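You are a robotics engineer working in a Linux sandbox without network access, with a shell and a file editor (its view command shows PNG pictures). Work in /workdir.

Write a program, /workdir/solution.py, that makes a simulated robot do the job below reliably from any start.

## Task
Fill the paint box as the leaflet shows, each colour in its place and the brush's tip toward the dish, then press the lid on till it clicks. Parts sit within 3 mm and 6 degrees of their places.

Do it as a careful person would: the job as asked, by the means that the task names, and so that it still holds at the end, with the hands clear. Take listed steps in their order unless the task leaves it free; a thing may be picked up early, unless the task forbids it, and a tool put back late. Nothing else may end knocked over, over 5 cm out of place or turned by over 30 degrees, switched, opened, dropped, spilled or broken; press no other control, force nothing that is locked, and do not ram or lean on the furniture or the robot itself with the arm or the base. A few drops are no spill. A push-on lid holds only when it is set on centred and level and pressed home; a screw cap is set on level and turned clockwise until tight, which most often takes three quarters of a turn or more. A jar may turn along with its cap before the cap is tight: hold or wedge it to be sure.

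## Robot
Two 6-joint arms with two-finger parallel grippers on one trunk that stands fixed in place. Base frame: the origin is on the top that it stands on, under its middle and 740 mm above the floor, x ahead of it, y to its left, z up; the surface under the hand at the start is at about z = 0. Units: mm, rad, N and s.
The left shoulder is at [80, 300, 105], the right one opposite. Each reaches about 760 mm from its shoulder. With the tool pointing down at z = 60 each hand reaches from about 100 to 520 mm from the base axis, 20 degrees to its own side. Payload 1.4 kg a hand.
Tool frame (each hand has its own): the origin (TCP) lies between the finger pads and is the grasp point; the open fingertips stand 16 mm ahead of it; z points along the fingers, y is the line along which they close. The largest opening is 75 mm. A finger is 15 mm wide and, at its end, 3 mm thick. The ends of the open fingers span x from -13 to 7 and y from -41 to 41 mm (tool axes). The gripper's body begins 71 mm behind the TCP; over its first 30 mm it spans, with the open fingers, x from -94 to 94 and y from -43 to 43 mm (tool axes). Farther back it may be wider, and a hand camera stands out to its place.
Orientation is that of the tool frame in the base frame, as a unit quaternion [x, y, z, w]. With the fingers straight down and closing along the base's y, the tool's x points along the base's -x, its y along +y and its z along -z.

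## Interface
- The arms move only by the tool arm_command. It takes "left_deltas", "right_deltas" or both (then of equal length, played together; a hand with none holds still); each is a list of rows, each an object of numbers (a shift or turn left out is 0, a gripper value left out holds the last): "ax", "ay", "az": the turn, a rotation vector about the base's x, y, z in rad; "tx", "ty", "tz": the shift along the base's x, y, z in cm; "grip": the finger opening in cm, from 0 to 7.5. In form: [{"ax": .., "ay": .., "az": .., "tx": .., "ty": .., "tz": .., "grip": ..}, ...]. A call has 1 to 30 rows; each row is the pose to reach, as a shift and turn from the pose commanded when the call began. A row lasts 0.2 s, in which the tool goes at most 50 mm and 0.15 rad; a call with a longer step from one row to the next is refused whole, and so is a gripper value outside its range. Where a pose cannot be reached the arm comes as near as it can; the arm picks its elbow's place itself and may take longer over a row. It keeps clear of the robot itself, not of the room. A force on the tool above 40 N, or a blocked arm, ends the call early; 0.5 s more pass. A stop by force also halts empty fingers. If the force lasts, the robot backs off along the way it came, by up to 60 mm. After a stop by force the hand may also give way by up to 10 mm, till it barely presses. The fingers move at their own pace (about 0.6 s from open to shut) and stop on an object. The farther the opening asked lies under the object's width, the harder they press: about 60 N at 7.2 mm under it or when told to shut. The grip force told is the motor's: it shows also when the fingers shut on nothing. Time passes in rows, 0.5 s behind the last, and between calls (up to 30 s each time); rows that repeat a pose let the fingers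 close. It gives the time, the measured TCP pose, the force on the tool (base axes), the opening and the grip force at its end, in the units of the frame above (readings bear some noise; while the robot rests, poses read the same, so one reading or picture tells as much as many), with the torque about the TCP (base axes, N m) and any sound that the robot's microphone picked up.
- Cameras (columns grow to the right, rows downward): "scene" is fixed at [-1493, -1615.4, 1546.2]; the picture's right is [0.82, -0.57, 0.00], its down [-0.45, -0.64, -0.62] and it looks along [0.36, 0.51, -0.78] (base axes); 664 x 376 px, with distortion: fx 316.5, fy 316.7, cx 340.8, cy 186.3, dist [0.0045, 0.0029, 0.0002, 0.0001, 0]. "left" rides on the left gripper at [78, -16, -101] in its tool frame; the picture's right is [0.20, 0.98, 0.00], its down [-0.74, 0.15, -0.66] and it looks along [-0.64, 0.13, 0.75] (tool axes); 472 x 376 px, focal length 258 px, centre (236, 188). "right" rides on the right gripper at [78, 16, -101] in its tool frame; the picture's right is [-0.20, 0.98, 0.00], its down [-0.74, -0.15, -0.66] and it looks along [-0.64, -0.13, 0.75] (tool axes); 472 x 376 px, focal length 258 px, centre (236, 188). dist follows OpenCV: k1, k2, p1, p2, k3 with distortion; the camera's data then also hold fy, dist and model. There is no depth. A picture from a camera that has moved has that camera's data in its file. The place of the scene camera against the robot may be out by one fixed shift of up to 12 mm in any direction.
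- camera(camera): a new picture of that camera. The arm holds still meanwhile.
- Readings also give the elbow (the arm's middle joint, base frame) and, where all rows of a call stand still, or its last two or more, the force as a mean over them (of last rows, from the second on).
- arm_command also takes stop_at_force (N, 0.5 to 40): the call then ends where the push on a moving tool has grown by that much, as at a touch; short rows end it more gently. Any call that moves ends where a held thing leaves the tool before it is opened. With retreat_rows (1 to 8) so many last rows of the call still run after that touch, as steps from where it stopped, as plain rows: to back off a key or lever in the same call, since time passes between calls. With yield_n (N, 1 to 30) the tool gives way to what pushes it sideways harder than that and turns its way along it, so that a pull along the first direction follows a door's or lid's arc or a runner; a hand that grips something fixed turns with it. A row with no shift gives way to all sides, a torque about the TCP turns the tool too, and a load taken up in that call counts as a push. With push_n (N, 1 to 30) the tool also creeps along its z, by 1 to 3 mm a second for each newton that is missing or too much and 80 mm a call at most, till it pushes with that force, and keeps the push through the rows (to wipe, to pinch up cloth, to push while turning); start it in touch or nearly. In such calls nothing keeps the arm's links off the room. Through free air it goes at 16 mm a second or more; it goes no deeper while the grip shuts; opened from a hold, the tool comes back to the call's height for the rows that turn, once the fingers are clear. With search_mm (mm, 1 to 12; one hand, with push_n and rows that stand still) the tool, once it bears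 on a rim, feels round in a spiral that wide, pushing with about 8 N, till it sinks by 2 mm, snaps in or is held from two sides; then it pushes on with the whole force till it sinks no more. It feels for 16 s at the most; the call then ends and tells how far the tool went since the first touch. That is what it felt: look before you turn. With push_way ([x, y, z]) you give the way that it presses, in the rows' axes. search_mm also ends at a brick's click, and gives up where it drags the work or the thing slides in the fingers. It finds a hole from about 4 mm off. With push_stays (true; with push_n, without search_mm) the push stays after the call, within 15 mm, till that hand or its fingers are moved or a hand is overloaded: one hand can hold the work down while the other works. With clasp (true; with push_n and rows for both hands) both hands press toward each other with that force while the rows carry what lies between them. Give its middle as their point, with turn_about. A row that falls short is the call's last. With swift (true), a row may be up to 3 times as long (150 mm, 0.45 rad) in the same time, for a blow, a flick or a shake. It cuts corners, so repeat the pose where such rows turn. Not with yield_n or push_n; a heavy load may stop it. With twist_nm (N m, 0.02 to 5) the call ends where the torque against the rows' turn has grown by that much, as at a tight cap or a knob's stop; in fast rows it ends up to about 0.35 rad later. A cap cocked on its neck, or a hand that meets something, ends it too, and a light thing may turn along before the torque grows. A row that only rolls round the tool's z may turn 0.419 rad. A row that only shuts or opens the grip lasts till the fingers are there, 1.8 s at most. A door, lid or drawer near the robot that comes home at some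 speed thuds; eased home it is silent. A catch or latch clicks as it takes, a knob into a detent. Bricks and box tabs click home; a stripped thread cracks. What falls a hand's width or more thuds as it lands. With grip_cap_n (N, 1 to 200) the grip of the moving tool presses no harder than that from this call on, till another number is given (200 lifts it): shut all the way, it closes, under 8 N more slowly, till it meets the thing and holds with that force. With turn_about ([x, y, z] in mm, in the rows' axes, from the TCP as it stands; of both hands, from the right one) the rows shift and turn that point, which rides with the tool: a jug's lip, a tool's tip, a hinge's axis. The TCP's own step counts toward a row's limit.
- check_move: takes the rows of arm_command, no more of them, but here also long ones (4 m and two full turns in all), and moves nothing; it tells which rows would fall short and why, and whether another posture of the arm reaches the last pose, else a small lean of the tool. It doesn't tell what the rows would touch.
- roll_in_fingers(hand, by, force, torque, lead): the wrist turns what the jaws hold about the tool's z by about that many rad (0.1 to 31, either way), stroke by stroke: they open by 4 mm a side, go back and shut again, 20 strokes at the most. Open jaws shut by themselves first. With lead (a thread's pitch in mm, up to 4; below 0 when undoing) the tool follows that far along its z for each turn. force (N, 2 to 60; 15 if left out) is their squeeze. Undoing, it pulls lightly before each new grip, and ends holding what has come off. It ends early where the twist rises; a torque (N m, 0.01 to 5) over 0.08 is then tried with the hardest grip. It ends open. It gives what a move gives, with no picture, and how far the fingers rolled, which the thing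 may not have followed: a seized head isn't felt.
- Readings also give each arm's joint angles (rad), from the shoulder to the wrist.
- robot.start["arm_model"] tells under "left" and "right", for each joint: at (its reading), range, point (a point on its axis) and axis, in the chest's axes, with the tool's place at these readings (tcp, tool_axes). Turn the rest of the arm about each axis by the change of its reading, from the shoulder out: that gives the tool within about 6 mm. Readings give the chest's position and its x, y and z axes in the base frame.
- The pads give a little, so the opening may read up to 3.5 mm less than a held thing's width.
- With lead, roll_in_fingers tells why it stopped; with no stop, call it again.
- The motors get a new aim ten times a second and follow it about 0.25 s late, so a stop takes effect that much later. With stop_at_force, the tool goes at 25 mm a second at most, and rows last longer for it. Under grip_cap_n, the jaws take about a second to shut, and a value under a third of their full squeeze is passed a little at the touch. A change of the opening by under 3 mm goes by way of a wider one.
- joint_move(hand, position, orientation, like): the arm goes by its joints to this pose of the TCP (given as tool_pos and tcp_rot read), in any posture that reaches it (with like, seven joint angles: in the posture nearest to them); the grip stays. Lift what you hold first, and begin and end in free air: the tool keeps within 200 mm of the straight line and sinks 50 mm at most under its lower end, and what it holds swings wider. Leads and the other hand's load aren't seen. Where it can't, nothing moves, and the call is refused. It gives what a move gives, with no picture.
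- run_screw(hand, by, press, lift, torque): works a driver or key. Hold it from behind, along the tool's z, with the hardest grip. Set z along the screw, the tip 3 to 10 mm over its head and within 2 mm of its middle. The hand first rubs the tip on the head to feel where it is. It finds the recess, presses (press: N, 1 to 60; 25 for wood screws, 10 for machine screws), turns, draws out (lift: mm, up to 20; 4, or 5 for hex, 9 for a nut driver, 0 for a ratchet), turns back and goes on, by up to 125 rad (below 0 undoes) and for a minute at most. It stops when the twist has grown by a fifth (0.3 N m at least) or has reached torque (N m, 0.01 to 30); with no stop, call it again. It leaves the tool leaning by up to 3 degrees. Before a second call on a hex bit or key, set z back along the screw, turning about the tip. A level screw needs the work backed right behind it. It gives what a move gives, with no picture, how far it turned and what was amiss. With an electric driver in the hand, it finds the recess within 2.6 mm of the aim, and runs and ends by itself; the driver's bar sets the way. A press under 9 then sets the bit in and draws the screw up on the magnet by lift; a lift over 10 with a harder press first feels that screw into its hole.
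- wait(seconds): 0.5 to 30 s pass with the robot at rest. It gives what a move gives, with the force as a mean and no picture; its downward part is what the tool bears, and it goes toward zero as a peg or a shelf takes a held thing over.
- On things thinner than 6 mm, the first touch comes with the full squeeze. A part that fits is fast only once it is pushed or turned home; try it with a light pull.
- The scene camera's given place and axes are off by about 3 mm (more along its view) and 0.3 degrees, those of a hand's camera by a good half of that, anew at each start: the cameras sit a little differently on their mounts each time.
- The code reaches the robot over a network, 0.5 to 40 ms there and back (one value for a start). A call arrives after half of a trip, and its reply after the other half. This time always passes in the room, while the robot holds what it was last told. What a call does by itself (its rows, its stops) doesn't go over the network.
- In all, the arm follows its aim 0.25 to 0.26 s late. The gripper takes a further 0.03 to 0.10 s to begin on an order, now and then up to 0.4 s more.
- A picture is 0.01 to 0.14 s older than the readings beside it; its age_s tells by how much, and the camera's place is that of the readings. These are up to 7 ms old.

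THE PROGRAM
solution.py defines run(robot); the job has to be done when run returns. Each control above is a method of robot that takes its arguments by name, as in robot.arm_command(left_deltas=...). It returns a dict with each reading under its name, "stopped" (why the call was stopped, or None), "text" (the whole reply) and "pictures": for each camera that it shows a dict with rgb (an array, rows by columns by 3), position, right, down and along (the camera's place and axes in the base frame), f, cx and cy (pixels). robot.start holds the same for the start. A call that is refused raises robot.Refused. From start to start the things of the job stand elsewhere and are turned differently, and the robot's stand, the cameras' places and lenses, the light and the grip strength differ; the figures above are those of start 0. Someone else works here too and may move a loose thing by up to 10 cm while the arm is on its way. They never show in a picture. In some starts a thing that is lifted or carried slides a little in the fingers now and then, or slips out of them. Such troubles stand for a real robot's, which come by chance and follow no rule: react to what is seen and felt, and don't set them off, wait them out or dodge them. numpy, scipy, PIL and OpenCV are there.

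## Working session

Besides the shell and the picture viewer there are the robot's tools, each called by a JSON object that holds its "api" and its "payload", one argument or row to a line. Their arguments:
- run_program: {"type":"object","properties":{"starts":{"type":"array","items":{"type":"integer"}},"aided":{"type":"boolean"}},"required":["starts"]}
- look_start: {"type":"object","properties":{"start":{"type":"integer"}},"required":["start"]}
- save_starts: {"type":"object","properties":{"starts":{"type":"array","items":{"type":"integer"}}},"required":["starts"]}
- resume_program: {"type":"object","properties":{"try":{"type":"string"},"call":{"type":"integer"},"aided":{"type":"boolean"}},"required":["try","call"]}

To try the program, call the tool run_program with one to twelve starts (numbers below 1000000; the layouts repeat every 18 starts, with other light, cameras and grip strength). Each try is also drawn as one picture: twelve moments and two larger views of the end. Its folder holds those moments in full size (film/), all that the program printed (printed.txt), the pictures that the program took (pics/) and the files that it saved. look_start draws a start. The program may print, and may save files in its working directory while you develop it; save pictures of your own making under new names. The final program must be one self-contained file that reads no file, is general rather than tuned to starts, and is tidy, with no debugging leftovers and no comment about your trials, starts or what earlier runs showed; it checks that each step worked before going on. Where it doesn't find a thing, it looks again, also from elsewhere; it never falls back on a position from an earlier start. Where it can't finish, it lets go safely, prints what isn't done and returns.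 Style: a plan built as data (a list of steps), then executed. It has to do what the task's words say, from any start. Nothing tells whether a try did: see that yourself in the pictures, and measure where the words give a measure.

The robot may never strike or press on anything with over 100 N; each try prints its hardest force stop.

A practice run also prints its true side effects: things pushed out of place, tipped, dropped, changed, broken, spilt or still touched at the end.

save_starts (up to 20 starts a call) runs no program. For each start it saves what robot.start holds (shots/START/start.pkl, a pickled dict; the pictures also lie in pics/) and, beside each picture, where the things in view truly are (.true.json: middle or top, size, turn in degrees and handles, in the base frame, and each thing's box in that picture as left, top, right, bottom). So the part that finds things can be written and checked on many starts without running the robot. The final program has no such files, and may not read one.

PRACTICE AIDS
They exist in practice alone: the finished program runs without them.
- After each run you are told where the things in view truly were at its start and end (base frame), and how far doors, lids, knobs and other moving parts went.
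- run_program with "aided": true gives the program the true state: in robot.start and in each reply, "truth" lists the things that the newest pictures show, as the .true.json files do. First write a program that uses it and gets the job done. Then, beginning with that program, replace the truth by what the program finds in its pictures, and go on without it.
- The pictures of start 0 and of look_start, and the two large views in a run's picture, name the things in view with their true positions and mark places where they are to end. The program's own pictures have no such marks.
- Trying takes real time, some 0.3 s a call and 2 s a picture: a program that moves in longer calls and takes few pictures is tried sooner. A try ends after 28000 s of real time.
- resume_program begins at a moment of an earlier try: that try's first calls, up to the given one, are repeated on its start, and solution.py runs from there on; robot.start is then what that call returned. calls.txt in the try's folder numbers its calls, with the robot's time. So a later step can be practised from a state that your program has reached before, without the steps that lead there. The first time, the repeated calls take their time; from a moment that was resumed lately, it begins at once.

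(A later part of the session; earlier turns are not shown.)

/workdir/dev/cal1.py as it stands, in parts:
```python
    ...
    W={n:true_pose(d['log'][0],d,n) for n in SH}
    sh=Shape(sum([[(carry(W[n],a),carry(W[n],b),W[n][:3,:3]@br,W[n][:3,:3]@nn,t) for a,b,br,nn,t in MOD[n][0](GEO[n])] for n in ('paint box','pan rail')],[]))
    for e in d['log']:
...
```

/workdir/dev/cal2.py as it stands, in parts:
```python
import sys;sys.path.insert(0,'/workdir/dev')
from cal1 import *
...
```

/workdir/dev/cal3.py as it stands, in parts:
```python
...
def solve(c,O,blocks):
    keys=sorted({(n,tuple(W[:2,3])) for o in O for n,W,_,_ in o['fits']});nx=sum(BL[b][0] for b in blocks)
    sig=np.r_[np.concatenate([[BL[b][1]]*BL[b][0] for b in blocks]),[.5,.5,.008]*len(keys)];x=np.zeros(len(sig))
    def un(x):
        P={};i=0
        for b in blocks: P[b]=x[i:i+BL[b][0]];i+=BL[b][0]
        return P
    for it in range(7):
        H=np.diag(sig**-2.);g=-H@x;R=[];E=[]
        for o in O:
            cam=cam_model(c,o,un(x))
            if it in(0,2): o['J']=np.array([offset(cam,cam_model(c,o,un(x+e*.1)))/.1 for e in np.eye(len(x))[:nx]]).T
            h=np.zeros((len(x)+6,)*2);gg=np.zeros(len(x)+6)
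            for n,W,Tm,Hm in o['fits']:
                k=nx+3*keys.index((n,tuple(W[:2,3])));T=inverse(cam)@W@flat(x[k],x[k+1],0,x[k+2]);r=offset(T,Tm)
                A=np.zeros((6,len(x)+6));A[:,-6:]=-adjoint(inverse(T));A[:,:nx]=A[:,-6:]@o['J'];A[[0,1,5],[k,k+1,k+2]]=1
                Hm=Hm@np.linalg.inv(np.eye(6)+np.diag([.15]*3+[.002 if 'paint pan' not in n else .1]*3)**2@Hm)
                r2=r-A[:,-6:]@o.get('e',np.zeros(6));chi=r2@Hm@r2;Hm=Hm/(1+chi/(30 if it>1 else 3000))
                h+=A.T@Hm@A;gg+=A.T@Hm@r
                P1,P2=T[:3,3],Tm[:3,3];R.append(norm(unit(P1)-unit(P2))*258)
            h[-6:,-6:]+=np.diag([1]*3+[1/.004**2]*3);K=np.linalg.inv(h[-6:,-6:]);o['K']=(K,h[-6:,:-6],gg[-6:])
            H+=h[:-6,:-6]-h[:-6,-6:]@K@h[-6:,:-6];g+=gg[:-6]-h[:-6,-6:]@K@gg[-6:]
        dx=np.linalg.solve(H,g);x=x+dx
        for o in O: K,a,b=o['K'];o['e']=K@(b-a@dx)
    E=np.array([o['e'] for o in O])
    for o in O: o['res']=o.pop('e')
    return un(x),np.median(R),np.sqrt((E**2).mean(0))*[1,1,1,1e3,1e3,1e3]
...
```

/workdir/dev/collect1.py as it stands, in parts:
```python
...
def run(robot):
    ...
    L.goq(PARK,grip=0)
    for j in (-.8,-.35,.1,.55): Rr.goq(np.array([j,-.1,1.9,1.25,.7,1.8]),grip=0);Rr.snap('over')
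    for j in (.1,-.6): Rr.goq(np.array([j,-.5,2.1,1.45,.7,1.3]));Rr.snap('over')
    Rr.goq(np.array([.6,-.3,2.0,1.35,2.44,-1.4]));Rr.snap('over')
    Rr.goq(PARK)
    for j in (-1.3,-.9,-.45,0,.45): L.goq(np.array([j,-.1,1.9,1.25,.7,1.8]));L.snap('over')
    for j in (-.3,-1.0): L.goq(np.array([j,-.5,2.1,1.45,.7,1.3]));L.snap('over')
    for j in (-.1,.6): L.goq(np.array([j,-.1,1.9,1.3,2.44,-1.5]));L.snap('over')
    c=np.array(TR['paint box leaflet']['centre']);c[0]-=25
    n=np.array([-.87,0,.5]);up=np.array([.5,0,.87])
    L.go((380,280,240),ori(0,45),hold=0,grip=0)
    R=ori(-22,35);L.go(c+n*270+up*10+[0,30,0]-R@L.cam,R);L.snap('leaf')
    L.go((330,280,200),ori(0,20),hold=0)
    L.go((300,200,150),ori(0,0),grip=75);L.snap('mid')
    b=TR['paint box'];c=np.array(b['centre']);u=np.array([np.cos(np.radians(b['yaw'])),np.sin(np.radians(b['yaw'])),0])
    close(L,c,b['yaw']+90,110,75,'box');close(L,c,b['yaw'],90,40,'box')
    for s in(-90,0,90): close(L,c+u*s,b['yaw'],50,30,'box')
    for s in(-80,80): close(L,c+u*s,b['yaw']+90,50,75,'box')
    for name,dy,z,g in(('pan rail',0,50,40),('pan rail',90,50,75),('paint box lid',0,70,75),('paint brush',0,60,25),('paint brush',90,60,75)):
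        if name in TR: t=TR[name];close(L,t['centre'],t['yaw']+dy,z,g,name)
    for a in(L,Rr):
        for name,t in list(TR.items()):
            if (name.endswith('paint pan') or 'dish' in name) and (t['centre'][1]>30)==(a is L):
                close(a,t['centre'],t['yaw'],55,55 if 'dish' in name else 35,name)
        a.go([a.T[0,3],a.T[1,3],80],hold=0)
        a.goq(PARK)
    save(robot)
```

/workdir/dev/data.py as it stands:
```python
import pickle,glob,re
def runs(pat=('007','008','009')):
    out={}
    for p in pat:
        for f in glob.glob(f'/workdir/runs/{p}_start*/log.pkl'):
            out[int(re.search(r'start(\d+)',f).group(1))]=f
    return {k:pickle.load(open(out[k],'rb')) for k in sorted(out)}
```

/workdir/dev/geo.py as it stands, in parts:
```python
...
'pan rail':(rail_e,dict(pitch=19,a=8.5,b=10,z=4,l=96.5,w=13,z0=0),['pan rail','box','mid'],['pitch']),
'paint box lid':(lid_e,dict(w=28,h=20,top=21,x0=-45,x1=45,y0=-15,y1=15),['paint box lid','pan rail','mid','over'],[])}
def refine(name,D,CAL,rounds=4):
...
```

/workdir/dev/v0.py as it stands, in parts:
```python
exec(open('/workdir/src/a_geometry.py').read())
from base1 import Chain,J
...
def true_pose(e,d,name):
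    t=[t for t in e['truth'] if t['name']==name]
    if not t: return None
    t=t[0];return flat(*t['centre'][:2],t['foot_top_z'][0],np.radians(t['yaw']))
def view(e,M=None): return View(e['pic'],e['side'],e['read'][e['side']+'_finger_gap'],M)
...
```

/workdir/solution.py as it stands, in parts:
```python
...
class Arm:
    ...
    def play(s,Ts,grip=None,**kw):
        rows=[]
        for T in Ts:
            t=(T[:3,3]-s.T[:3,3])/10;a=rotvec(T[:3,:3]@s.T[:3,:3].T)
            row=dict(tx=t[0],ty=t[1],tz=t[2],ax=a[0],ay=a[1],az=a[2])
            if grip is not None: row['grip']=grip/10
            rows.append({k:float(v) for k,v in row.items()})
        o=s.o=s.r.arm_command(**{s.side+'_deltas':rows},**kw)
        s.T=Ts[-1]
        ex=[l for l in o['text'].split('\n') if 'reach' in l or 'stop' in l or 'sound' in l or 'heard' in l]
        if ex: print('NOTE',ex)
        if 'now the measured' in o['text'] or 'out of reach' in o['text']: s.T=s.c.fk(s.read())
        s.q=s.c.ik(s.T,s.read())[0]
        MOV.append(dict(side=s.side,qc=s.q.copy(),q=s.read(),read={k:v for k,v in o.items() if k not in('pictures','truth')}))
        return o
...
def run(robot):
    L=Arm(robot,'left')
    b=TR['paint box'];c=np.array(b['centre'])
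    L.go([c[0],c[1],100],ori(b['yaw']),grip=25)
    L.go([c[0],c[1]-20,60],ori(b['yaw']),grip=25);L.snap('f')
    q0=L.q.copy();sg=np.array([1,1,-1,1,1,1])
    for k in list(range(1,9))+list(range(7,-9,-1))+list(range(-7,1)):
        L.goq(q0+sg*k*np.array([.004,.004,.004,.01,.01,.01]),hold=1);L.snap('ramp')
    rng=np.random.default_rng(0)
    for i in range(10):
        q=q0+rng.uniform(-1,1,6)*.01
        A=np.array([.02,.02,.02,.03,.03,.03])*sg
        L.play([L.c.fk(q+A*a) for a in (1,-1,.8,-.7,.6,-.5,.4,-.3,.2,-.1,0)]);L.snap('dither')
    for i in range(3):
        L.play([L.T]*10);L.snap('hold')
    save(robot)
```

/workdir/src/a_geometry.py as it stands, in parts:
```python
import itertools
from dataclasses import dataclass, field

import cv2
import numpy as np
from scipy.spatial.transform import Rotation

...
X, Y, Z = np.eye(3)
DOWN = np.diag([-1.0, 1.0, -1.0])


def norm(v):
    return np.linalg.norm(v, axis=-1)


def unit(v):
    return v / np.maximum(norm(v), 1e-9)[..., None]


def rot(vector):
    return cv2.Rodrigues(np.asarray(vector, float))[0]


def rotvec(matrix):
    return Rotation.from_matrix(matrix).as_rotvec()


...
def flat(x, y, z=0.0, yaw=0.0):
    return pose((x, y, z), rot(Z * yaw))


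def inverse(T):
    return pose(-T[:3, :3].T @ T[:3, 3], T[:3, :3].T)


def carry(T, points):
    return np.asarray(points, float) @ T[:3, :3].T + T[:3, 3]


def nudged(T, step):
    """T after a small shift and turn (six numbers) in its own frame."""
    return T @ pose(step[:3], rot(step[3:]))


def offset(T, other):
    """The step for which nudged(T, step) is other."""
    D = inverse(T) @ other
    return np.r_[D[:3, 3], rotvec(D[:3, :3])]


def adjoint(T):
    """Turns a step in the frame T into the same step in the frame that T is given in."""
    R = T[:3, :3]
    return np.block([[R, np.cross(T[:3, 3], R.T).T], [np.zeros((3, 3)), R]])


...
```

View /tmp/a.png

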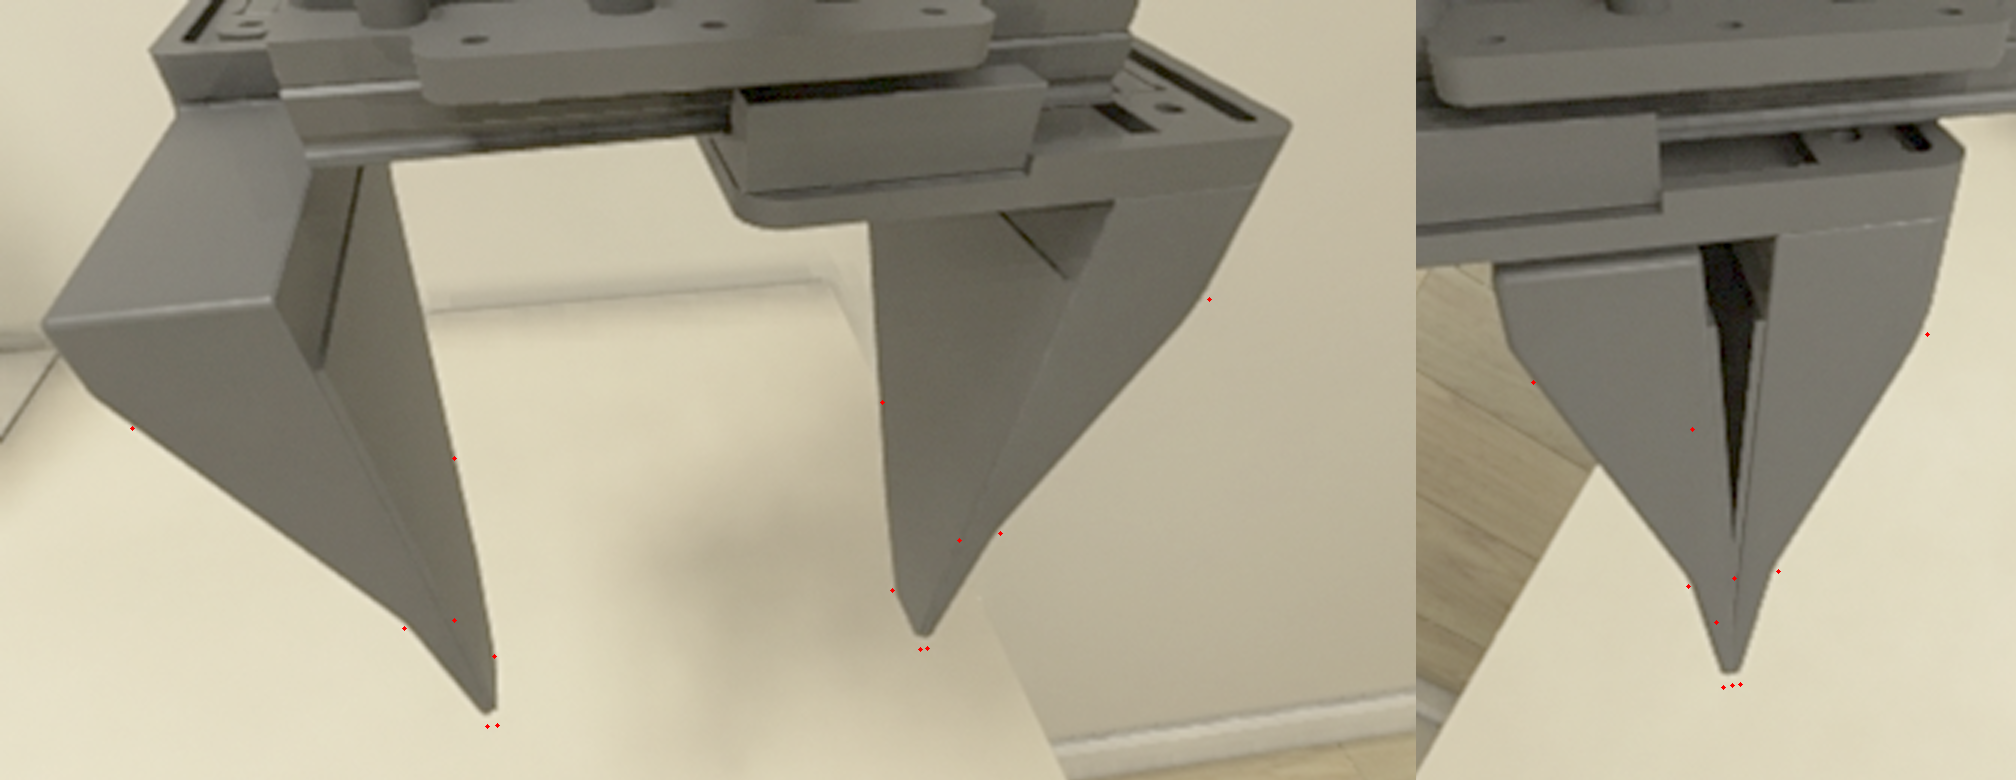

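```bash
cd /workdir
python3 - <<'E'
s=open('/workdir/src/a_geometry.py').read()
s=s.replace("import itertools\nfrom dataclasses import dataclass, field\n","import itertools\nfrom dataclasses import dataclass\n").replace("from scipy.spatial","from scipy.linalg import block_diag\nfrom scipy.spatial")
s+='''


def grid(*ranges):
    return np.array(list(itertools.product(*ranges)), float)


def swung(a, b):
    """The turn about the origin that takes the direction a to the direction b."""
    return pose(axes=rot(np.cross(unit(a), unit(b))))
'''
open('/workdir/src/a_geometry.py','w').write(s.replace('\n\n\n\n','\n\n\n'))
E
cat > src/b_shapes.py <<'E'
# ---------------------------------------------------------------- what the things look like

# Colours as they appear where the table reads (180, 180, 180).
PAINTS = dict(yellow=(215, 205, 55), orange=(225, 120, 50), red=(175, 45, 50), pink=(210, 130, 185),
              purple=(110, 70, 165), blue=(50, 75, 165), teal=(50, 135, 150), green=(65, 135, 70),
              brown=(105, 65, 50), black=(40, 42, 52), grey=(135, 140, 165))
COLOURS = dict(PAINTS, pine=(200, 175, 125), table=(170, 170, 170), shade=(110, 110, 110))


class Outline:
    """Points along a thing's edges.

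    An edge is (start, end, the side that is brighter, the side from which it shows or zero).
    With a radius, the edges are those of a rod along x and turn to face the eye.
    """

    def __init__(self, edges, channel="grey", step=2.0, radius=0.0):
        counts = [int(min(norm(b - a) / step, 12 + norm(b - a) / 8)) + 2 for a, b, _, _ in edges]
        a, b, self.bright, self.shows = (np.repeat(column, counts, 0) for column in zip(*edges))
        self.points = a + (b - a) * np.concatenate([np.linspace(0, 1, n) for n in counts])[:, None]
        self.along, self.channel, self.radius = unit(b - a), channel, radius

    def facing(self, eye):
        """The outline's frame in the thing's, for an eye at that place."""
        if not self.radius:
            return np.eye(4)
        axis = Z * self.radius
        return pose(axis, rot(X * np.arctan2(-eye[1], eye[2] - self.radius))) @ pose(-axis)


def edge(a, b, bright, shows=0 * Z, trim=0.0):
    a, b = np.array(a, float), np.array(b, float)
    return a + unit(b - a) * trim, b - unit(b - a) * trim, bright, shows


def border(x0, x1, y0, y1, z, bright, shows, trim=1.5):
    """A level rectangle's edges. bright and shows: 1 for the outside, -1 for the inside."""
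    sides = ((x0, y0, x1, y0, -Y), (x0, y1, x1, y1, Y), (x0, y0, x0, y1, -X), (x1, y0, x1, y1, X))
    return [edge((a, b, z), (c, d, z), out * bright, out * shows, trim) for a, b, c, d, out in sides]


def rim(x, y, z, bright, shows, trim=1.5):
    return border(-x, x, -y, y, z, bright, shows, trim)


def dark_block(x, y, z, trim):
    return rim(x, y, 0, 1, 1, trim) + rim(x, y, z, 1, -1, trim)


def recess(x0, x1, y0, y1, top, floor):
    return border(x0, x1, y0, y1, top, 1, 0, 2) + border(x0, x1, y0, y1, floor, -1, -1, 3.5)


def fingers(gap):
    """The outline of the fingers in the tool frame."""
    edges = []
    for side in (1, -1):
        corners = [(7, 22, -52), (7, 6.7, -14.5), (7, 1.5, 14.5), (7, 0, 14.5), (-7, 0, 14.5), (-27, 0, -15)]
        shoulder, knee, nail, tip, heel, back = (corners + Y * gap / 2) * (1, side, 1)
        edges += [edge(shoulder, knee, Y * side, trim=2), edge(knee, nail, Y * side, trim=2)]
        if gap > 30:
            edges += [edge(tip, heel, -Y * side, trim=2), edge(heel, back, -Y * side, trim=2)]
    return Outline(edges)


def patch(x, y, z, step):
    """Points that fill a level rectangle with these half sides."""
    return grid(np.linspace(-x, x, int(2 * x / step) + 2), np.linspace(-y, y, int(2 * y / step) + 2), [z])


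def ring(x, y, z, step):
    points = patch(x, y, z, step)
    return points[(abs(points[:, 0]) == x) | (abs(points[:, 1]) == y)]


@dataclass(eq=False)
class Kind:
    """A kind of thing. Its origin is in the middle of its underside."""
    size: tuple
    outline: Outline
    marks: tuple = ()  # a colour, points that have it, points that lack it
    period: float = np.pi  # the turn after which it looks the same
    blur: tuple = (0.12, 0.4, 0.002)  # what a fit is off by: across the view, along it, in turn


SLOTS = 19.0 * (np.arange(10) - 4.5)
SHEET = pose((0, -96, 0), rot(X * np.radians(60)))

BOX = Kind((242, 56, 10.8),
           Outline(dark_block(121, 28, 6.2, 6) + rim(117.95, 24.66, 10.8, -1, 1, 5)
                   + recess(-114.8, 79.65, -5.9, 20.9, 10.8, 6.8) + recess(83.4, 114.3, -20.5, 20.5, 10.8, 6.8)
                   + recess(-107, 46.8, -20.6, -9.8, 10.8, 6.8)),
           ("brown", patch(115, 22, 9, 15), ring(127, 34, 9, 15)), period=2 * np.pi)
LID = Kind((242, 56, 20.5), Outline(dark_block(121, 28, 20.2, 6) + rim(45.3, 13.4, 20.8, -1, 0)),
           ("brown", ring(115, 22, 20, 15), np.r_[ring(129, 38, 20, 30), patch(38, 7, 20, 8)]))
RAIL = Kind((193, 26, 8),
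            Outline(sum((recess(x - 8.35, x + 8.35, -9.8, 9.8, 8, 4) for x in SLOTS), [])
                    + rim(96.5, 13, 8, -1, 1) + rim(96.5, 13, 0, 1, 1)),
            ("grey", patch(91, 8, 8, 12), ring(103, 20, 8, 12)))
PAN = Kind((16, 19, 11), Outline(rim(6.9, 8.4, 10.8, 1, 0, 1.2) + rim(8.1, 9.6, 11, -1, 0), "white", 1.5),
           blur=(0.1, 3.0, 0.01))
DISH = Kind((30, 40, 12), Outline(rim(15, 20, 11.5, -1, 0, 3), "white"),
            ("bright", ring(12, 17, 12, 6), ring(19, 24, 12, 6)), blur=(0.2, 3.0, 0.01))
BRUSH = Kind((152, 9, 9),
             Outline([edge((a, r * side, 4.5), (b, s * side, 4.5), Y * side)
                      for a, r, b, s in ((-66, 4.4, 26, 4.2), (54, 2.8, 66, 0.9)) for side in (1, -1)]
                     + [edge((x, -1.5, z), (x, 1.5, z), X * side) for x, z, side in
                        ((-74, 4.5, -1), (30, 7.5, 1), (50, 7, -1))] * 3, "white", radius=4.5),
             ("red", patch(48, 1, 13, 6) - 22 * X, ring(57, 11, 13, 8) - 22 * X), 2 * np.pi, (0.3, 2.0, 0.01))
TRAY = Kind((175, 135, 11), Outline(dark_block(87.5, 67.5, 9, 10), "white"),
            ("pine", ring(80, 60, 8, 15), ring(95, 75, 8, 15)), blur=(1.0, 5.0, 0.03))
LEAFLET = Kind((420, 193, 265), Outline(rim(210, 96, 0, 1, 0)), period=2 * np.pi)
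E
cat > src/c_belief.py <<'E'
# ---------------------------------------------------------------- where things are believed to be


class Belief:
    """A Kalman filter over the arms' errors and all poses. Each node keeps its own estimate."""

    def __init__(self):
        self.P, self.nodes = np.zeros((0, 0)), []

    def add(self, node, sigmas):
        self.P = block_diag(self.P, np.diag(np.square(sigmas)))
        self.nodes.append(node)
        return slice(len(self.P) - len(sigmas), len(self.P))

    def loosen(self, node, sigmas, keep=1.0):
        """Adds doubt to a node, of whose old doubt only the share keep stays."""
        self.P[node.at] *= np.reshape(keep, (-1, 1))
        self.P[:, node.at] *= keep
        self.P[node.at, node.at] += np.diag(np.square(sigmas))

    def recast(self, node, rows):
        """The node's error is from now on this mix of the errors so far."""
        self.P[node.at] = rows @ self.P
        self.P[:, node.at] = self.P @ rows.T

    def surprise(self, rows, misses):
        return misses @ np.linalg.solve(rows @ self.P @ rows.T + np.eye(len(misses)), misses)

    def absorb(self, measure, rounds=2):
        """measure() gives rows and misses, both in units of their noise."""
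        moved = np.zeros(len(self.P))
        for _ in range(rounds):
            rows, misses = measure()
            spread = rows @ self.P
            gain = np.linalg.solve(spread @ rows.T + np.eye(len(misses)), spread).T
            step = gain @ (misses + rows @ moved) - moved
            moved += step
            for node in self.nodes:
                node.shift(step[node.at])
        self.P -= gain @ spread
        self.P = (self.P + self.P.T) / 2


class Frame:
    """An estimated pose T in a parent frame, or in the base frame."""

    def __init__(self, belief, parent, T, sigmas):
        self.belief, self.parent, self.T = belief, parent, T
        self.at = belief.add(self, sigmas)

    def shift(self, step):
        self.T = nudged(self.T, step)

    def pose(self):
        return self.parent.pose() @ self.T if self.parent else self.T

    def rows(self):
        """How the pose depends on all the errors."""
        if self.parent:
            rows = adjoint(inverse(self.T)) @ self.parent.rows()
        else:
            rows = np.zeros((6, len(self.belief.P)))
        rows[:, self.at] = np.eye(6)
        return rows

    def seen_from(self, other):
        """The pose in another frame, and its rows."""
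        if other is None:
            return self.pose(), self.rows()
        T = inverse(other.pose()) @ self.pose()
        return T, self.rows() - adjoint(inverse(T)) @ other.rows()

    def attach(self, parent):
        self.T, rows = self.seen_from(parent)
        self.parent = parent
        self.belief.recast(self, rows)

    def loosen(self, sigmas, keep=1.0):
        self.belief.loosen(self, sigmas, keep)

    def assume(self, parent, T, sigmas):
        self.parent, self.T = parent, T
        self.loosen(sigmas, keep=0.0)


JOINTS = [0, 1, 3, 4, 5, 6]


class Chain:
    """An arm's kinematics, as its motors have them."""

    def __init__(self, start, side):
        model = start["arm_model"][side]
        chest = pose(start["chest position"], np.transpose(start["chest axes"]))
        self.zero = np.array(model["at"])[JOINTS]
        self.low, self.high = np.array(model["range"])[JOINTS].T
        self.points = carry(chest, model["point"])[JOINTS]
        self.axes = unit(np.array(model["axis"])[JOINTS] @ chest[:3, :3].T)
        self.tool = chest @ pose(model["tcp"], rot(rotvec(np.transpose(model["tool_axes"]))))

    def reach(self, q):
        """The tool's pose, and its step (in its own frame) for a step of each joint."""
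        T, axes, points = np.eye(4), np.empty((6, 3)), np.empty((6, 3))
        for i, (axis, point) in enumerate(zip(self.axes, self.points)):
            axes[i], points[i] = T[:3, :3] @ axis, carry(T, point)
            R = rot(axis * (q[i] - self.zero[i]))
            T = T @ pose(point - R @ point, R)
        T = T @ self.tool
        return T, np.c_[np.cross(axes, T[:3, 3] - points) @ T[:3, :3], axes @ T[:3, :3]].T

    def solve(self, T, q, margin=0.0):
        """The joints near q that reach T and keep that margin to their limits, or None."""
        scale = np.array([1, 1, 1, 200, 200, 200])
        for _ in range(25):
            now, steps = self.reach(q)
            miss, steps = scale * offset(now, T), scale[:, None] * steps
            if norm(miss) < 0.01:
                return q
            change = np.linalg.solve(steps.T @ steps + 25 * np.eye(6), steps.T @ miss)
            q, before = np.clip(q + change / max(1, abs(change).max() / 0.5), self.low + margin, self.high - margin), q
            if abs(q - before).max() < 1e-4 * min(norm(miss), 10):
                break
        return None


class Linkage:
    """An arm's true kinematics: each joint is off by an offset, a slope, its play and its sag."""

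    MIDDLE = np.array([0, 0, 1.6, 1, 1.57, 0])
    PLAY = 1e-3 * np.array([2.7, 1.0, 1.0, 2, 2, 2])
    USUAL = 1e-3 * np.array([[6, 12, -10, 20, 22, 2], [0] * 6, [-2.7, -0.5, -0.5, -2, -2, -2], [0] * 6])
    DOUBT = 1e-3 * np.array([[15, 15, 20, 30, 30, 60], [10] * 6, [1] * 6, [0, 12, 12, 12, 12, 0]])

    def __init__(self, belief, chain):
        self.belief, self.chain, self.errors = belief, chain, self.USUAL.flatten()
        self.at = belief.add(self, self.DOUBT.ravel())
        self.place(chain.zero, np.zeros(6))

    def causes(self, q, play):
        T, steps = self.chain.reach(q)
        lever = -T[2, :3] @ steps[:3] / 300
        return np.hstack([np.eye(6), np.diag(q - self.MIDDLE), np.diag(play), np.diag(lever)])

    def place(self, q, play):
        self.q, self.play, self.mix = q, play, self.causes(q, play)
        self.shift(0)

    def shift(self, step):
        self.errors = self.errors + step
        self.T, self.steps = self.chain.reach(self.q + self.mix @ self.errors)

    def pose(self):
        return self.T

    def rows(self):
        rows = np.zeros((6, len(self.belief.P)))
        rows[:, self.at] = self.steps @ self.mix
        return rows


class Hand:
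    """The estimated frames of one hand: its tool and its camera."""

    MOUNT = pose((77.5, -16.1, -100.8), rot((-0.5996, -0.4881, 1.3036)))
    WANDER = np.array([0.8, 0.8, 0.6, 0.004, 0.004, 0.004])

    def __init__(self, belief, start, side):
        self.side, self.sign = side, 1 if side == "left" else -1
        self.chain = Chain(start, side)
        self.linkage = Linkage(belief, self.chain)
        self.tool = Frame(belief, self.linkage, np.eye(4), self.WANDER)
        mount = np.diag([1, self.sign, 1, 1]) @ self.MOUNT @ np.diag([self.sign, 1, 1, 1])
        self.camera = Frame(belief, self.tool, mount, [1.7, 1.7, 2.5, 0.003, 0.003, 0.003])
        self.gap = start[side + "_finger_gap"]

    def read(self, reply):
        """Takes in a reply's readings. The tool's place is read more finely than the joints."""
        q = np.array(reply[self.side + "_joint angles"])[JOINTS]
        told = pose(reply[self.side + "_tool_pos"], Rotation.from_quat(reply[self.side + "_tcp_rot"]).as_matrix())
        T, steps = self.chain.reach(q)
        weighed = steps.T / np.array([0.08, 0.08, 0.08, 8e-4, 8e-4, 8e-4]) ** 2
        q = q + np.linalg.solve(weighed @ steps + np.eye(6) / 7e-4 ** 2, weighed @ offset(T, told))
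        self.gap = reply[self.side + "_finger_gap"]
        self.place(q, np.clip(self.linkage.play + (q - self.linkage.q) / Linkage.PLAY, -1, 1))

    def place(self, q, play):
        """What the linkage leaves unexplained changes as the joints move."""
        keep = np.exp(-(norm(q - self.linkage.q) + 0.005) / 0.6)
        self.linkage.place(q, play)
        self.tool.T = nudged(np.eye(4), keep * offset(np.eye(4), self.tool.T))
        self.tool.loosen(self.WANDER * np.sqrt(1 - keep ** 2), keep)
E
cat > src/d_view.py <<'E'
# ---------------------------------------------------------------- pictures


def hue(rgb):
    """Colour features in which brightness counts little."""
    logs = np.log(np.asarray(rgb, np.float32) / 180 + 0.08)
    return logs - 0.7 * logs.mean(-1, keepdims=True)


@dataclass
class Fit:
    T: np.ndarray  # the thing in the camera's frame
    information: np.ndarray  # how firmly the edges fix it
    pull: np.ndarray  # where the edges alone would take it, times the information
    share: float  # of the visible outline, how much lies on an edge of the picture
    count: int


class View:
    """A picture of a hand camera, with the state of the arm that took it."""

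    def __init__(self, picture, hand):
        self.hand, self.joints, self.gap = hand, (hand.linkage.q, hand.linkage.play), hand.gap
        self.rgb = picture["rgb"].astype(np.float32)
        self.focal, self.middle = picture["f"], np.array([picture["cx"], picture["cy"]]) - 0.5
        self.channels = dict(grey=self.rgb.mean(2), white=self.rgb.min(2))
        self.gripper = self.gripper_mask()

    def gripper_mask(self):
        finger = ([(7, 0, 15), (7, 1.5, 15), (-7, 0, 15), (-7, 1.5, 15), (7, 0, -15), (7, 7, -15), (-27, 0, -15)],
                  [(7, 0, -15), (7, 7, -15), (-27, 0, -15), (8, 24, -54), (8, 24, -72), (8, 0, -72), (-60, 0, -72),
                   (-45, 0, -38), (-45, 15, -60)])
        slide = [(6, -38, -62), (6, 22, -62), (6, -38, -80), (6, 22, -80), (-50, -38, -62)]
        hulls = [(part + Y * self.gap / 2) * (1, side, 1) for part in finger for side in (1, -1)]
        hulls += [(slide + Y * self.gap / 2) * (1, self.hand.sign, 1), grid((-8, -60), (-48, 48), (-69, -110))]
        mask = np.zeros(self.rgb.shape[:2], np.uint8)
        for hull in hulls:
            corners = self.pixels(carry(inverse(self.hand.camera.T), hull))
            cv2.fillConvexPoly(mask, cv2.convexHull(corners.round().astype(np.int32)), 1)
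        return cv2.dilate(mask, np.ones((5, 5), np.uint8)) > 0

    def pixels(self, points):
        return points[..., :2] / np.maximum(points[..., 2:], 1) * self.focal + self.middle

    def ground(self, pixels, z):
        """Where these pixels lie at that height, in the base frame."""
        camera = self.hand.camera.pose()
        rays = np.insert((pixels - self.middle) / self.focal, 2, 1, -1) @ camera[:3, :3].T
        return camera[:3, 3] + rays * (z - camera[2, 3]) / np.minimum(rays[..., 2:], -1e-3)

    def shows(self, pixels, past_gripper=True):
        column, row = np.moveaxis(pixels.round().astype(int), -1, 0)
        height, width = self.gripper.shape
        inside = (column > 2) & (row > 2) & (column < width - 3) & (row < height - 3)
        return inside & ~(past_gripper & self.gripper[row * inside, column * inside])

    @staticmethod
    def sample(image, pixels):
        return cv2.remap(image, pixels.astype(np.float32), None, cv2.INTER_CUBIC, borderMode=cv2.BORDER_REPLICATE)

    @cached_property
    def floor(self):
        return self.ground(np.dstack(np.indices(self.gripper.shape)[::-1]), PAN.size[2])

    @cached_property
    def on_table(self):
        return ((self.floor[..., :2] > AREA[0]) & (self.floor[..., :2] < AREA[1])).all(2) & ~self.gripper

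    @cached_property
    def tint(self):
        """The picture with the light divided out, by the colour of the bare table nearby."""
        logs = np.log(self.rgb + 8)
        light = logs.mean(2)
        cast = logs - light[..., None]
        warmth = cast[..., 0] - cast[..., 2]
        area = self.on_table if self.on_table.any() else ~self.gripper
        pale = area & (light >= np.percentile(light[area], 40))
        pale &= warmth <= np.percentile(warmth[pale], 60)
        bare = area & (norm(cast - np.median(cast[pale], 0)) < 0.09) & (light > np.median(light[pale]) - 0.6)
        sums = np.dstack([self.rgb, np.ones_like(light)]) * (bare[..., None] + np.float32(1e-6))
        sums = cv2.resize(sums, None, fx=1 / 8, fy=1 / 8, interpolation=cv2.INTER_AREA)
        sums = cv2.GaussianBlur(sums, (0, 0), 2) + 0.02 * cv2.GaussianBlur(sums, (0, 0), 8) + 1e-4 * sums.mean((0, 1))
        return 180 * self.rgb / (1 + cv2.resize(sums[..., :3] / sums[..., 3:], light.shape[::-1]))

    @cached_property
    def labels(self):
        known = hue(list(COLOURS.values()))
        return ((known ** 2).sum(1) - 2 * hue(self.tint) @ known.T).argmin(2)

    def colour_map(self, colour):
        """From 0 to 1: how far each pixel has that colour."""
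        if colour == "bright":
            return np.clip((self.tint[..., 2] - 150) / 70, 0, 1)
        return (self.labels == list(COLOURS).index(colour)).astype(np.float32)

    def blobs(self, paint):
        """The middles of all patches of that paint that are as large as a pan."""
        mask = (self.colour_map(paint) * self.on_table).astype(np.uint8)
        _, _, boxes, middles = cv2.connectedComponentsWithStats(mask)
        found = []
        for (x, y, w, h, count), middle in zip(boxes[1:], middles[1:]):
            if count > 25 and self.shows(grid((x, x + w), (y, y + h))).all():
                a, b, c = self.ground(middle + [(0, 0), (1, 0), (0, 1)], PAN.size[2])
                if 120 < count * norm(np.cross(b - a, c - a)) < 450 and count > 0.35 * w * h:
                    found.append(middle)
        return found

    def trace(self, outline, T, visible):
        """The visible outline at T: its points, their pixels and the way to their brighter side."""
        F = outline.facing(inverse(T)[:3, 3])
        points, U = outline.points[visible], T @ F
        pixels = self.pixels(carry(U, points))
        across = unit(self.pixels(carry(U, points + outline.along[visible])) - pixels)[:, ::-1] * (1, -1)
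        brighter = self.pixels(carry(U, points + outline.bright[visible])) - pixels
        return carry(F, points), pixels, across * np.sign((brighter * across).sum(1, keepdims=True))

    def slopes(self, points, T, ways):
        """How far each point's pixel goes along its way for a step of the pose T."""
        seen = carry(T, points)
        shift = (np.c_[ways, -(ways * seen[:, :2]).sum(1) / seen[:, 2]] * self.focal / seen[:, 2:]) @ T[:3, :3]
        return np.c_[shift, np.cross(points, shift)]

    def nearest_edges(self, channel, pixels, ways, reach):
        """From each pixel along its way: the place of a near rise in brightness, and its weight."""
        steps = np.arange(-reach - 1, reach + 1.01, 0.5)
        lines = pixels[:, None] + steps[:, None] * ways[:, None]
        aside = ways[:, None, ::-1] * (1, -1)
        values = sum(self.sample(self.channels[channel], lines + k * aside) for k in (-1.2, 0, 1.2)) / 3
        rise, steps = values[:, 2:] - values[:, :-2], steps[1:-1]
        contrast = np.maximum(rise, 0) / (abs(values[:, 1:-1]) + 25)
        peaks = (rise[:, 1:-1] >= rise[:, :-2]) & (rise[:, 1:-1] > rise[:, 2:])
        merit = peaks * (np.sqrt(contrast) * np.exp(-0.8 * (steps / reach) ** 2))[:, 1:-1]
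        i, k = np.arange(len(pixels)), merit.argmax(1) + 1
        a, b, c = rise[i, k - 1], rise[i, k], rise[i, k + 1]
        distance = steps[k] + 0.5 * np.clip(0.5 * (a - c) / np.minimum(a - 2 * b + c, -1e-6), -1, 1)
        return pixels + distance[:, None] * ways, np.clip((contrast[i, k] - 0.015) / 0.06, 0, 1) * merit.any(1)

    def align(self, outline, T, visible, reach, turn):
        """T, shifted by up to reach pixels and turned by up to turn so that the outline meets the most edges."""
        down, right = np.gradient(cv2.GaussianBlur(np.log(self.channels[outline.channel] + 25), (0, 0), 0.9))
        scale = ~self.gripper / (np.hypot(right, down) + 0.04)
        right, down = np.pad(right * scale, reach), np.pad(down * scale, reach)
        shifts = np.arange(-reach, reach + 1)
        middle = pose(outline.points[visible].mean(0))
        chosen = np.flatnonzero(visible)[::visible.sum() // 150 + 1]
        best = 0, T
        for angle in np.linspace(-turn, turn, 2 * int(turn / 0.02) + 1) if turn > 0.02 else [0]:
            U = T @ middle @ flat(0, 0, 0, angle) @ inverse(middle)
            _, pixels, ways = self.trace(outline, U, chosen)
            inside = self.shows(pixels)
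            (column, row), ways = pixels[inside].round().astype(int).T + reach, ways[inside]
            at = row[:, None, None] + shifts[:, None], column[:, None, None] + shifts
            merit = np.tensordot(ways[:, 0], right[at], 1) + np.tensordot(ways[:, 1], down[at], 1)
            if merit.max() > best[0]:
                seen = (U @ middle)[:3, 3]
                shift = shifts[list(np.unravel_index(merit.argmax(), merit.shape))[::-1]]
                best = merit.max(), swung(seen, seen + np.r_[shift, 0] * seen[2] / self.focal) @ U
        return best[1]

    def fit(self, outline, T, visible, expected, doubt, reaches):
        """Draws the outline from T onto the picture's edges. It is expected at a pose with that covariance.

        A seventh unknown is how far bright areas bleed into dark ones.
        """
        prior, bleed = block_diag(np.linalg.inv(doubt), 1 / 0.15 ** 2), 0.0
        for reach in reaches:
            points, pixels, ways = self.trace(outline, T, visible)
            found, strength = self.nearest_edges(outline.channel, pixels, ways, reach)
            for width in (0.8, 0.45, 0.3):
                misses = ((found - self.pixels(carry(T, points))) * ways).sum(1) - bleed
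                slopes = np.c_[self.slopes(points, T, ways), np.ones(len(points))]
                weighed = slopes.T * strength / (1 + (misses / (reach * width)) ** 2) ** 2 / 0.5 ** 2
                information, pull = weighed @ slopes, weighed @ misses
                step = np.linalg.solve(information + prior, pull + prior @ np.r_[offset(T, expected), -bleed])
                T, bleed = nudged(T, step[:6]), bleed + step[6]
        pull -= information @ step
        through_bleed = information[:6, 6] / (information[6, 6] + prior[6, 6])
        return Fit(T, information[:6, :6] - np.outer(through_bleed, information[6, :6]),
                   pull[:6] - through_bleed * (pull[6] - prior[6, 6] * bleed),
                   np.mean((abs(misses - slopes @ step) < 0.7) & (strength > 0.15)), len(points))
E
python3 - <<'E'
s=open('/workdir/src/a_geometry.py').read()
s=s.replace("from dataclasses import dataclass\n","from dataclasses import dataclass\nfrom functools import cached_property\n").replace("DOWN = np.diag([-1.0, 1.0, -1.0])\n","DOWN = np.diag([-1.0, 1.0, -1.0])\nAREA = np.array([(-20, -520), (720, 780)])  # the corners of the part of the table that is searched\n")
open('/workdir/src/a_geometry.py','w').write(s)
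E
cat > src/e_world.py <<'E'
# ---------------------------------------------------------------- finding and following the things


class Thing(Frame):
    def __init__(self, belief, name, kind):
        super().__init__(belief, None, np.eye(4), np.ones(6))
        self.name, self.kind, self.known = name, kind, False

    def hides(self, eye, points):
        """Which points lie in the thing or behind it, as seen from the eye."""
        own = inverse(self.pose() @ SHEET if self.kind is LEAFLET else self.pose())
        x, y, z = self.kind.size
        low, high = ((-215, -5, -30), (215, 305, 0)) if self.kind is LEAFLET else ((-x / 2, -y / 2, 0), (x / 2, y / 2, z))
        eye, points = carry(own, eye), carry(own, points)
        a, b = ((np.add(side, margin) - points) / (eye - points + 1e-9) for side, margin in ((low, -0.7), (high, 0.7)))
        return np.maximum(np.minimum(a, b).max(-1), 0) < np.minimum(np.maximum(a, b).min(-1), 1)

    def distance(self, points):
        """How far the points lie outside the thing, as seen from above; below 0 inside it."""
        beyond = abs(carry(inverse(self.pose()), points)[..., :2]) - np.array(self.kind.size[:2]) / 2
        return norm(np.maximum(beyond, 0)) + np.minimum(beyond.max(-1), 0)


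class World:
    """All things of the job, and how pictures correct what is believed of them."""

    def __init__(self, belief):
        kinds = {"leaflet": LEAFLET, "lid": LID, "box": BOX, "rail": RAIL, "one tray": TRAY, "other tray": TRAY,
                 "brush": BRUSH, **dict.fromkeys(PAINTS, PAN), "dish": DISH}
        self.belief = belief
        self.things = {name: Thing(belief, name, kind) for name, kind in kinds.items()}

    def others(self, *but):
        return [thing for thing in self.things.values() if thing.known and thing not in but]

    def floor(self, place):
        return 4.0 * any(thing.kind is TRAY and thing.distance(place) < 0 for thing in self.others())

    def lay(self, thing, x, y, yaw, doubt=(6, 0.06)):
        """Takes the thing to lie loose at about that place."""
        z, height = (7.0, 5.0) if thing.kind is BRUSH else (self.floor((x, y, 0)) * (thing.kind is not TRAY), 0.15)
        thing.assume(None, flat(x, y, z, yaw), (doubt[0], doubt[0], height, 0.002, 0.002, doubt[1]))

    def visible(self, view, thing, T):
        """Which points of the thing's outline would show with it at T in the camera's frame."""
        outline, eye = thing.kind.outline, inverse(T)[:3, 3]
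        seen, camera = carry(T @ outline.facing(eye), outline.points), view.hand.camera.pose()
        visible = ((unit(eye - outline.points) * outline.shows).sum(1) > 0.05) | ~outline.shows.any(1)
        visible &= view.shows(view.pixels(seen)) & (seen[:, 2] > 20) & (norm(seen) < 520)
        for other in self.others(thing) if visible.any() else []:
            visible[visible] = ~other.hides(camera[:3, 3], carry(camera, seen[visible]))
        return visible

    def match(self, view, thing):
        """The fit of the thing near where it is believed to be, or None if too little of it can show."""
        expected, rows = thing.seen_from(view.hand.camera)
        outline, visible = thing.kind.outline, self.visible(view, thing, expected)
        if visible.sum() < 24:
            return None
        doubt = 4 * rows @ self.belief.P @ rows.T + np.diag([0.3, 0.3, 0.3, 0.003, 0.003, 0.003]) ** 2
        points, _, ways = view.trace(outline, expected, visible)
        slopes = view.slopes(points, expected, ways)
        reach = 1.5 * np.sqrt(np.percentile((slopes @ doubt * slopes).sum(1), 90))
        starts = [expected]
        if reach > 2:
            starts.append(view.align(outline, expected, visible, int(min(reach + 1, 24)), min(doubt[5, 5] ** 0.5, 0.12)))
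        fits = []
        for T in starts:
            visible = self.visible(view, thing, T)
            if visible.sum() >= 24:
                fits.append(view.fit(outline, T, visible, expected, doubt, (3, 2, 1.5, 1.5)))
        return max(fits, key=lambda fit: fit.share)

    @staticmethod
    def evidence(view, frame, fit, blur):
        """A fit as rows and misses for the filter."""
        T, rows = frame.seen_from(view.hand.camera)
        sight = unit(inverse(T)[:3, 3])
        floor = block_diag(blur[0] ** 2 * np.eye(3) + blur[1] ** 2 * np.outer(sight, sight),
                           np.diag([3 * blur[2], 3 * blur[2], blur[2] / 2]) ** 2)
        covariance = np.linalg.inv(fit.information + 1e-6 * np.eye(6))
        whiten = np.linalg.inv(np.linalg.cholesky((covariance + covariance.T) / 2 + floor))
        return whiten @ rows, whiten @ (offset(T, fit.T) + covariance @ fit.pull)

    def paint_of(self, view, T):
        """The paint of a pan at T in the camera's frame."""
        pixels = view.pixels(carry(T, patch(4, 5, PAN.size[2], 3)))
        colour = np.median(view.sample(view.tint, pixels[None])[0], 0)
        return min(PAINTS, key=lambda paint: norm(hue(PAINTS[paint]) - hue(np.maximum(colour, 0))))

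    def convinces(self, view, thing, fit):
        return (fit.share > 0.6 and self.belief.surprise(*self.evidence(view, thing, fit, thing.kind.blur)) < 60
                and (thing.kind is not PAN or self.paint_of(view, fit.T) == thing.name))

    def follow(self, view, thing):
        """Corrects the belief by the thing's outline. True if it is seen, False if missed, None if out of view."""
        fit = self.match(view, thing)
        if fit is None:
            return None
        if not self.convinces(view, thing, fit):
            return False
        self.belief.absorb(lambda: self.evidence(view, thing, fit, thing.kind.blur))
        return True

    def sight_fingers(self, view):
        """Corrects the camera's place on the hand by the outline of the fingers."""
        hand, outline = view.hand, fingers(view.gap)
        expected = inverse(hand.camera.T)
        doubt = np.diag([3, 3, 3, 0.003, 0.003, 0.003]) ** 2
        fit = view.fit(outline, expected, slice(None), expected, doubt, (12, 8, 5, 3, 2, 1.5))
        if fit.share > 0.6:
            self.belief.absorb(lambda: self.evidence(view, hand.tool, fit, (0.2, 0.5, 0.01)))
        return fit

    def calibrate(self, views):
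        """A first estimate of the arms' errors: a pan seen in several pictures lies at one place."""
        sightings = {paint: [] for paint in PAINTS if paint != "grey"}
        for view in views:
            view.hand.place(*view.joints)
            for paint, seen in sightings.items():
                seen += [(view, pixel, view.ground(pixel, PAN.size[2])) for pixel in view.blobs(paint)]
        agreed = []
        for paint, seen in sightings.items():
            group = max(([b for b in seen if norm(b[2] - a[2]) < 50] for a in seen), key=len, default=[])
            if len(group) > 1:
                self.things[paint].assume(None, flat(*group[0][2][:2]), (100, 100, 1.5, 0, 0, 0))
                agreed += [(self.things[paint], view, pixel) for view, pixel, _ in group]
        widths = iter((60, 30, 15, 8, 5, 4, 4))

        def measure():
            width, all_rows, all_misses = next(widths), [], []
            for pan, view, pixel in agreed:
                view.hand.linkage.place(*view.joints)
                T, rows = pan.seen_from(view.hand.camera)
                top = np.array([Z * PAN.size[2]] * 2)
                miss = pixel - view.pixels(carry(T, top[0]))
                weight = 0.4 / (1 + (norm(miss) / width) ** 2)
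                all_rows.append(weight * view.slopes(top, T, np.eye(2)) @ rows)
                all_misses.append(weight * miss)
            return np.vstack(all_rows), np.concatenate(all_misses)

        if agreed:
            self.belief.absorb(measure, rounds=7)
        return agreed
E
cat > dev/build.py <<'E'
import glob,sys
def source():
    return '\n\n\n'.join(open(f).read().strip('\n') for f in sorted(glob.glob('/workdir/src/*.py')))+'\n'
if __name__=='__main__':
    s=source()
    for f in sys.argv[1:]: s+='\n\n'+open(f).read()
    open('/workdir/solution.py','w').write(s);compile(s,'solution.py','exec');print(s.count('\n'),'lines')
E
cat > dev/lib.py <<'E'
import os;os.environ['OMP_NUM_THREADS']='1';os.environ['OPENBLAS_NUM_THREADS']='1'
import sys,time;sys.path.insert(0,'/workdir/dev')
import build
_s=build.source();_f=f'/tmp/sol_{os.getpid()}.py';open(_f,'w').write(_s);exec(compile(_s,_f,'exec'))
from data import *
from mont import montage,plot
cv2.setNumThreads(1)
np.set_printoptions(precision=2,suppress=True,linewidth=180)
TRUE={'leaflet':'paint box leaflet','lid':'paint box lid','box':'paint box','rail':'pan rail','one tray':'paint pan tray','other tray':'paint pan trayR','brush':'paint brush','dish':'mixing dish',**{p:p+' paint pan' for p in PAINTS}}
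def tpose(t): return flat(*t['centre'][:2],t['foot_top_z'][0],np.radians(t['yaw']))
def tname(t): return t['name']+('R' if 'tray' in t['name'] and t['centre'][1]<150 else '')
def replay(d,tags=None):
    """belief, world, hands, start views, generator of (entry, view)"""
    B=Belief();H={s:Hand(B,d['start'],s) for s in('left','right')};W=World(B)
    S=[View(d['start']['pictures'][s],H[s]) for s in H]
    def gen():
        n=0
        for e in d['log']:
            for m in d['mov'][n:e['nmov']]: H[m['side']].read(m['read'])
            n=e['nmov']
            if tags is None or e['tag'] in tags: yield e,View(e['pic'],H[e['side']])
    return B,W,H,S,gen()
def canvas(v,k=2,g=.7):
    return cv2.resize((255*(v.rgb[...,::-1]/255)**g).astype(np.uint8),None,fx=k,fy=k,interpolation=cv2.INTER_CUBIC)
def dots(im,px,c,k=2,r=1):
    for p in px: cv2.circle(im,tuple(((p+.5)*k-.5).round().astype(int).tolist()),r,c,-1)
def pmap(f,xs):
    import multiprocessing as mp
    with mp.get_context('fork').Pool(2) as p: return p.map(f,xs,1)
E
cat > /tmp/t.py <<'E'
import sys;sys.path.insert(0,'/workdir/dev')
from lib import *
D=runs();LAY=pickle.load(open('/workdir/dev/lay.pkl','rb'))
def one(s):
    d=D[s];t0=time.time();B,W,H,S,G=replay(d,['over']);out=[]
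    for v in S:
        T0=v.hand.camera.T.copy();f=W.sight_fingers(v);out.append(np.r_[f.share,v.hand.camera.T[:3,3]-T0[:3,3]])
    V=[v for e,v in G];ag=W.calibrate(V)
    E=np.array([p.T[:2,3]-LAY[s%18][TRUE[p.name]]['centre'][:2] for p in {a[0] for a in ag} if TRUE[p.name] in LAY[s%18]])
    print(s,np.concatenate(out),len(ag),np.sort(norm(E)).round(1),round(time.time()-t0,1));return out
O=np.array(pmap(one,list(D)));print(O.mean(0),O.std(0))
E
python3 /tmp/t.py
```

```text
1 [ 0.94  0.53 -0.07 -1.04  0.96  1.5   0.54 -2.12] 33 [  5.6   6.    6.4   8.    8.    8.6 327.3] 0.7
3 [ 0.97 -0.79  0.99 -1.3   0.97  0.97  0.15 -0.03] 33 [ 6.1  8.   8.5  9.1 10.6 10.9 11.  11.7] 1.0
5 [ 0.96 -0.79  0.75  0.67  0.97 -1.35 -1.25 -1.85] 48 [ 1.1  1.6  4.5  5.5  5.7  8.3  8.8 11.2] 0.9
8 [ 0.97 -0.13 -0.21 -0.66  0.96 -0.2  -0.4  -0.69] 54 [1.2 1.7 2.1 2.5 3.2 3.9 4.2 4.7 5.2 5.6] 0.9
10 [ 0.95 -1.35 -0.06 -0.36  0.96  0.57  0.25 -1.34] 38 [  0.9   1.7   1.9   5.1   8.5   9.4 417.4 567.8] 0.9
12 [ 0.87  1.31 -0.93  2.01  0.98  3.02  1.2  -2.17] 16 [ 4.1  5.2 10.2 13.8] 0.8
14 [ 0.94 -0.8  -1.68 -2.51  0.97  0.95 -1.98 -1.93] 55 [  3.3   3.4   4.2   4.8   5.3   5.5   6.2   6.5 526. ] 0.9
16 [ 0.93 -3.36  1.17  3.39  0.96  0.59  0.01 -0.45] 43 [ 14.8  15.7  17.1  17.9  18.   18.3  18.6 482.3] 0.9
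18 [ 0.94 -1.73  1.72  0.73  0.95 -0.49  1.65  0.58] 30 [4.8 4.9 4.9 8.8 9.1 9.9] 0.9
0 [ 0.94 -0.24  0.11 -1.52  0.96 -2.67 -0.57 -0.75] 26 [ 8.5  8.5  8.6  8.7  9.5  9.9 10.  11.8] 0.7
2 [ 0.97  2.95 -2.72 -3.7   0.96  0.44  0.09 -0.19] 16 [1.7 2.6 4.3 5.2 5.5] 1.0
4 [ 0.96  0.31  1.08 -1.1   0.96 -1.87  1.64 -1.65] 51 [  2.7   4.3   5.1   5.2   5.5   6.    7.2 145.9] 1.0
7 [ 0.94  1.12 -0.26 -1.91  0.99 -0.18 -0.62 -0.84] 41 [ 4.9  5.5  5.5  6.1  6.1  6.8  7.2 10. ] 0.9
9 [ 0.94  0.85 -0.11 -1.18  0.9  -0.77 -1.04  0.04] 59 [  2.4   3.3   4.    7.2   7.4   8.9   8.9  10.9 369.2] 0.9
11 [ 0.96 -0.19  1.38 -1.93  0.96 -1.81 -0.64 -0.58] 42 [2.1 3.3 4.  6.  7.3 7.4] 0.9
13 [ 0.89 -3.16 -1.19  0.14  0.93 -1.68 -0.7   1.24] 54 [ 7.2  7.9 11.6 14.9 19.9 20.7 20.8 22.  22.5] 0.9
15 [ 0.94  0.61 -0.62 -0.66  0.94 -0.93 -0.06  1.51] 54 [  1.2   2.    3.2   4.6   5.2   5.3   6.2 500.9] 0.9
17 [ 0.89 -0.08  0.14 -0.11  0.96  0.25  0.95  0.08] 21 [ 7.  11.8 13.2 13.6 14.4 15.2] 0.8
19 [ 0.96  1.38 -1.01 -1.03  0.96  0.5   0.72 -2.06] 44 [4.8 5.8 6.  6.9 7.5 7.9 7.9] 0.9
[[ 0.94 -0.19 -0.08 -0.64]
 [ 0.96 -0.17 -0.   -0.69]] [[0.03 1.5  1.1  1.56]
 [0.02 1.34 0.95 1.09]]
```

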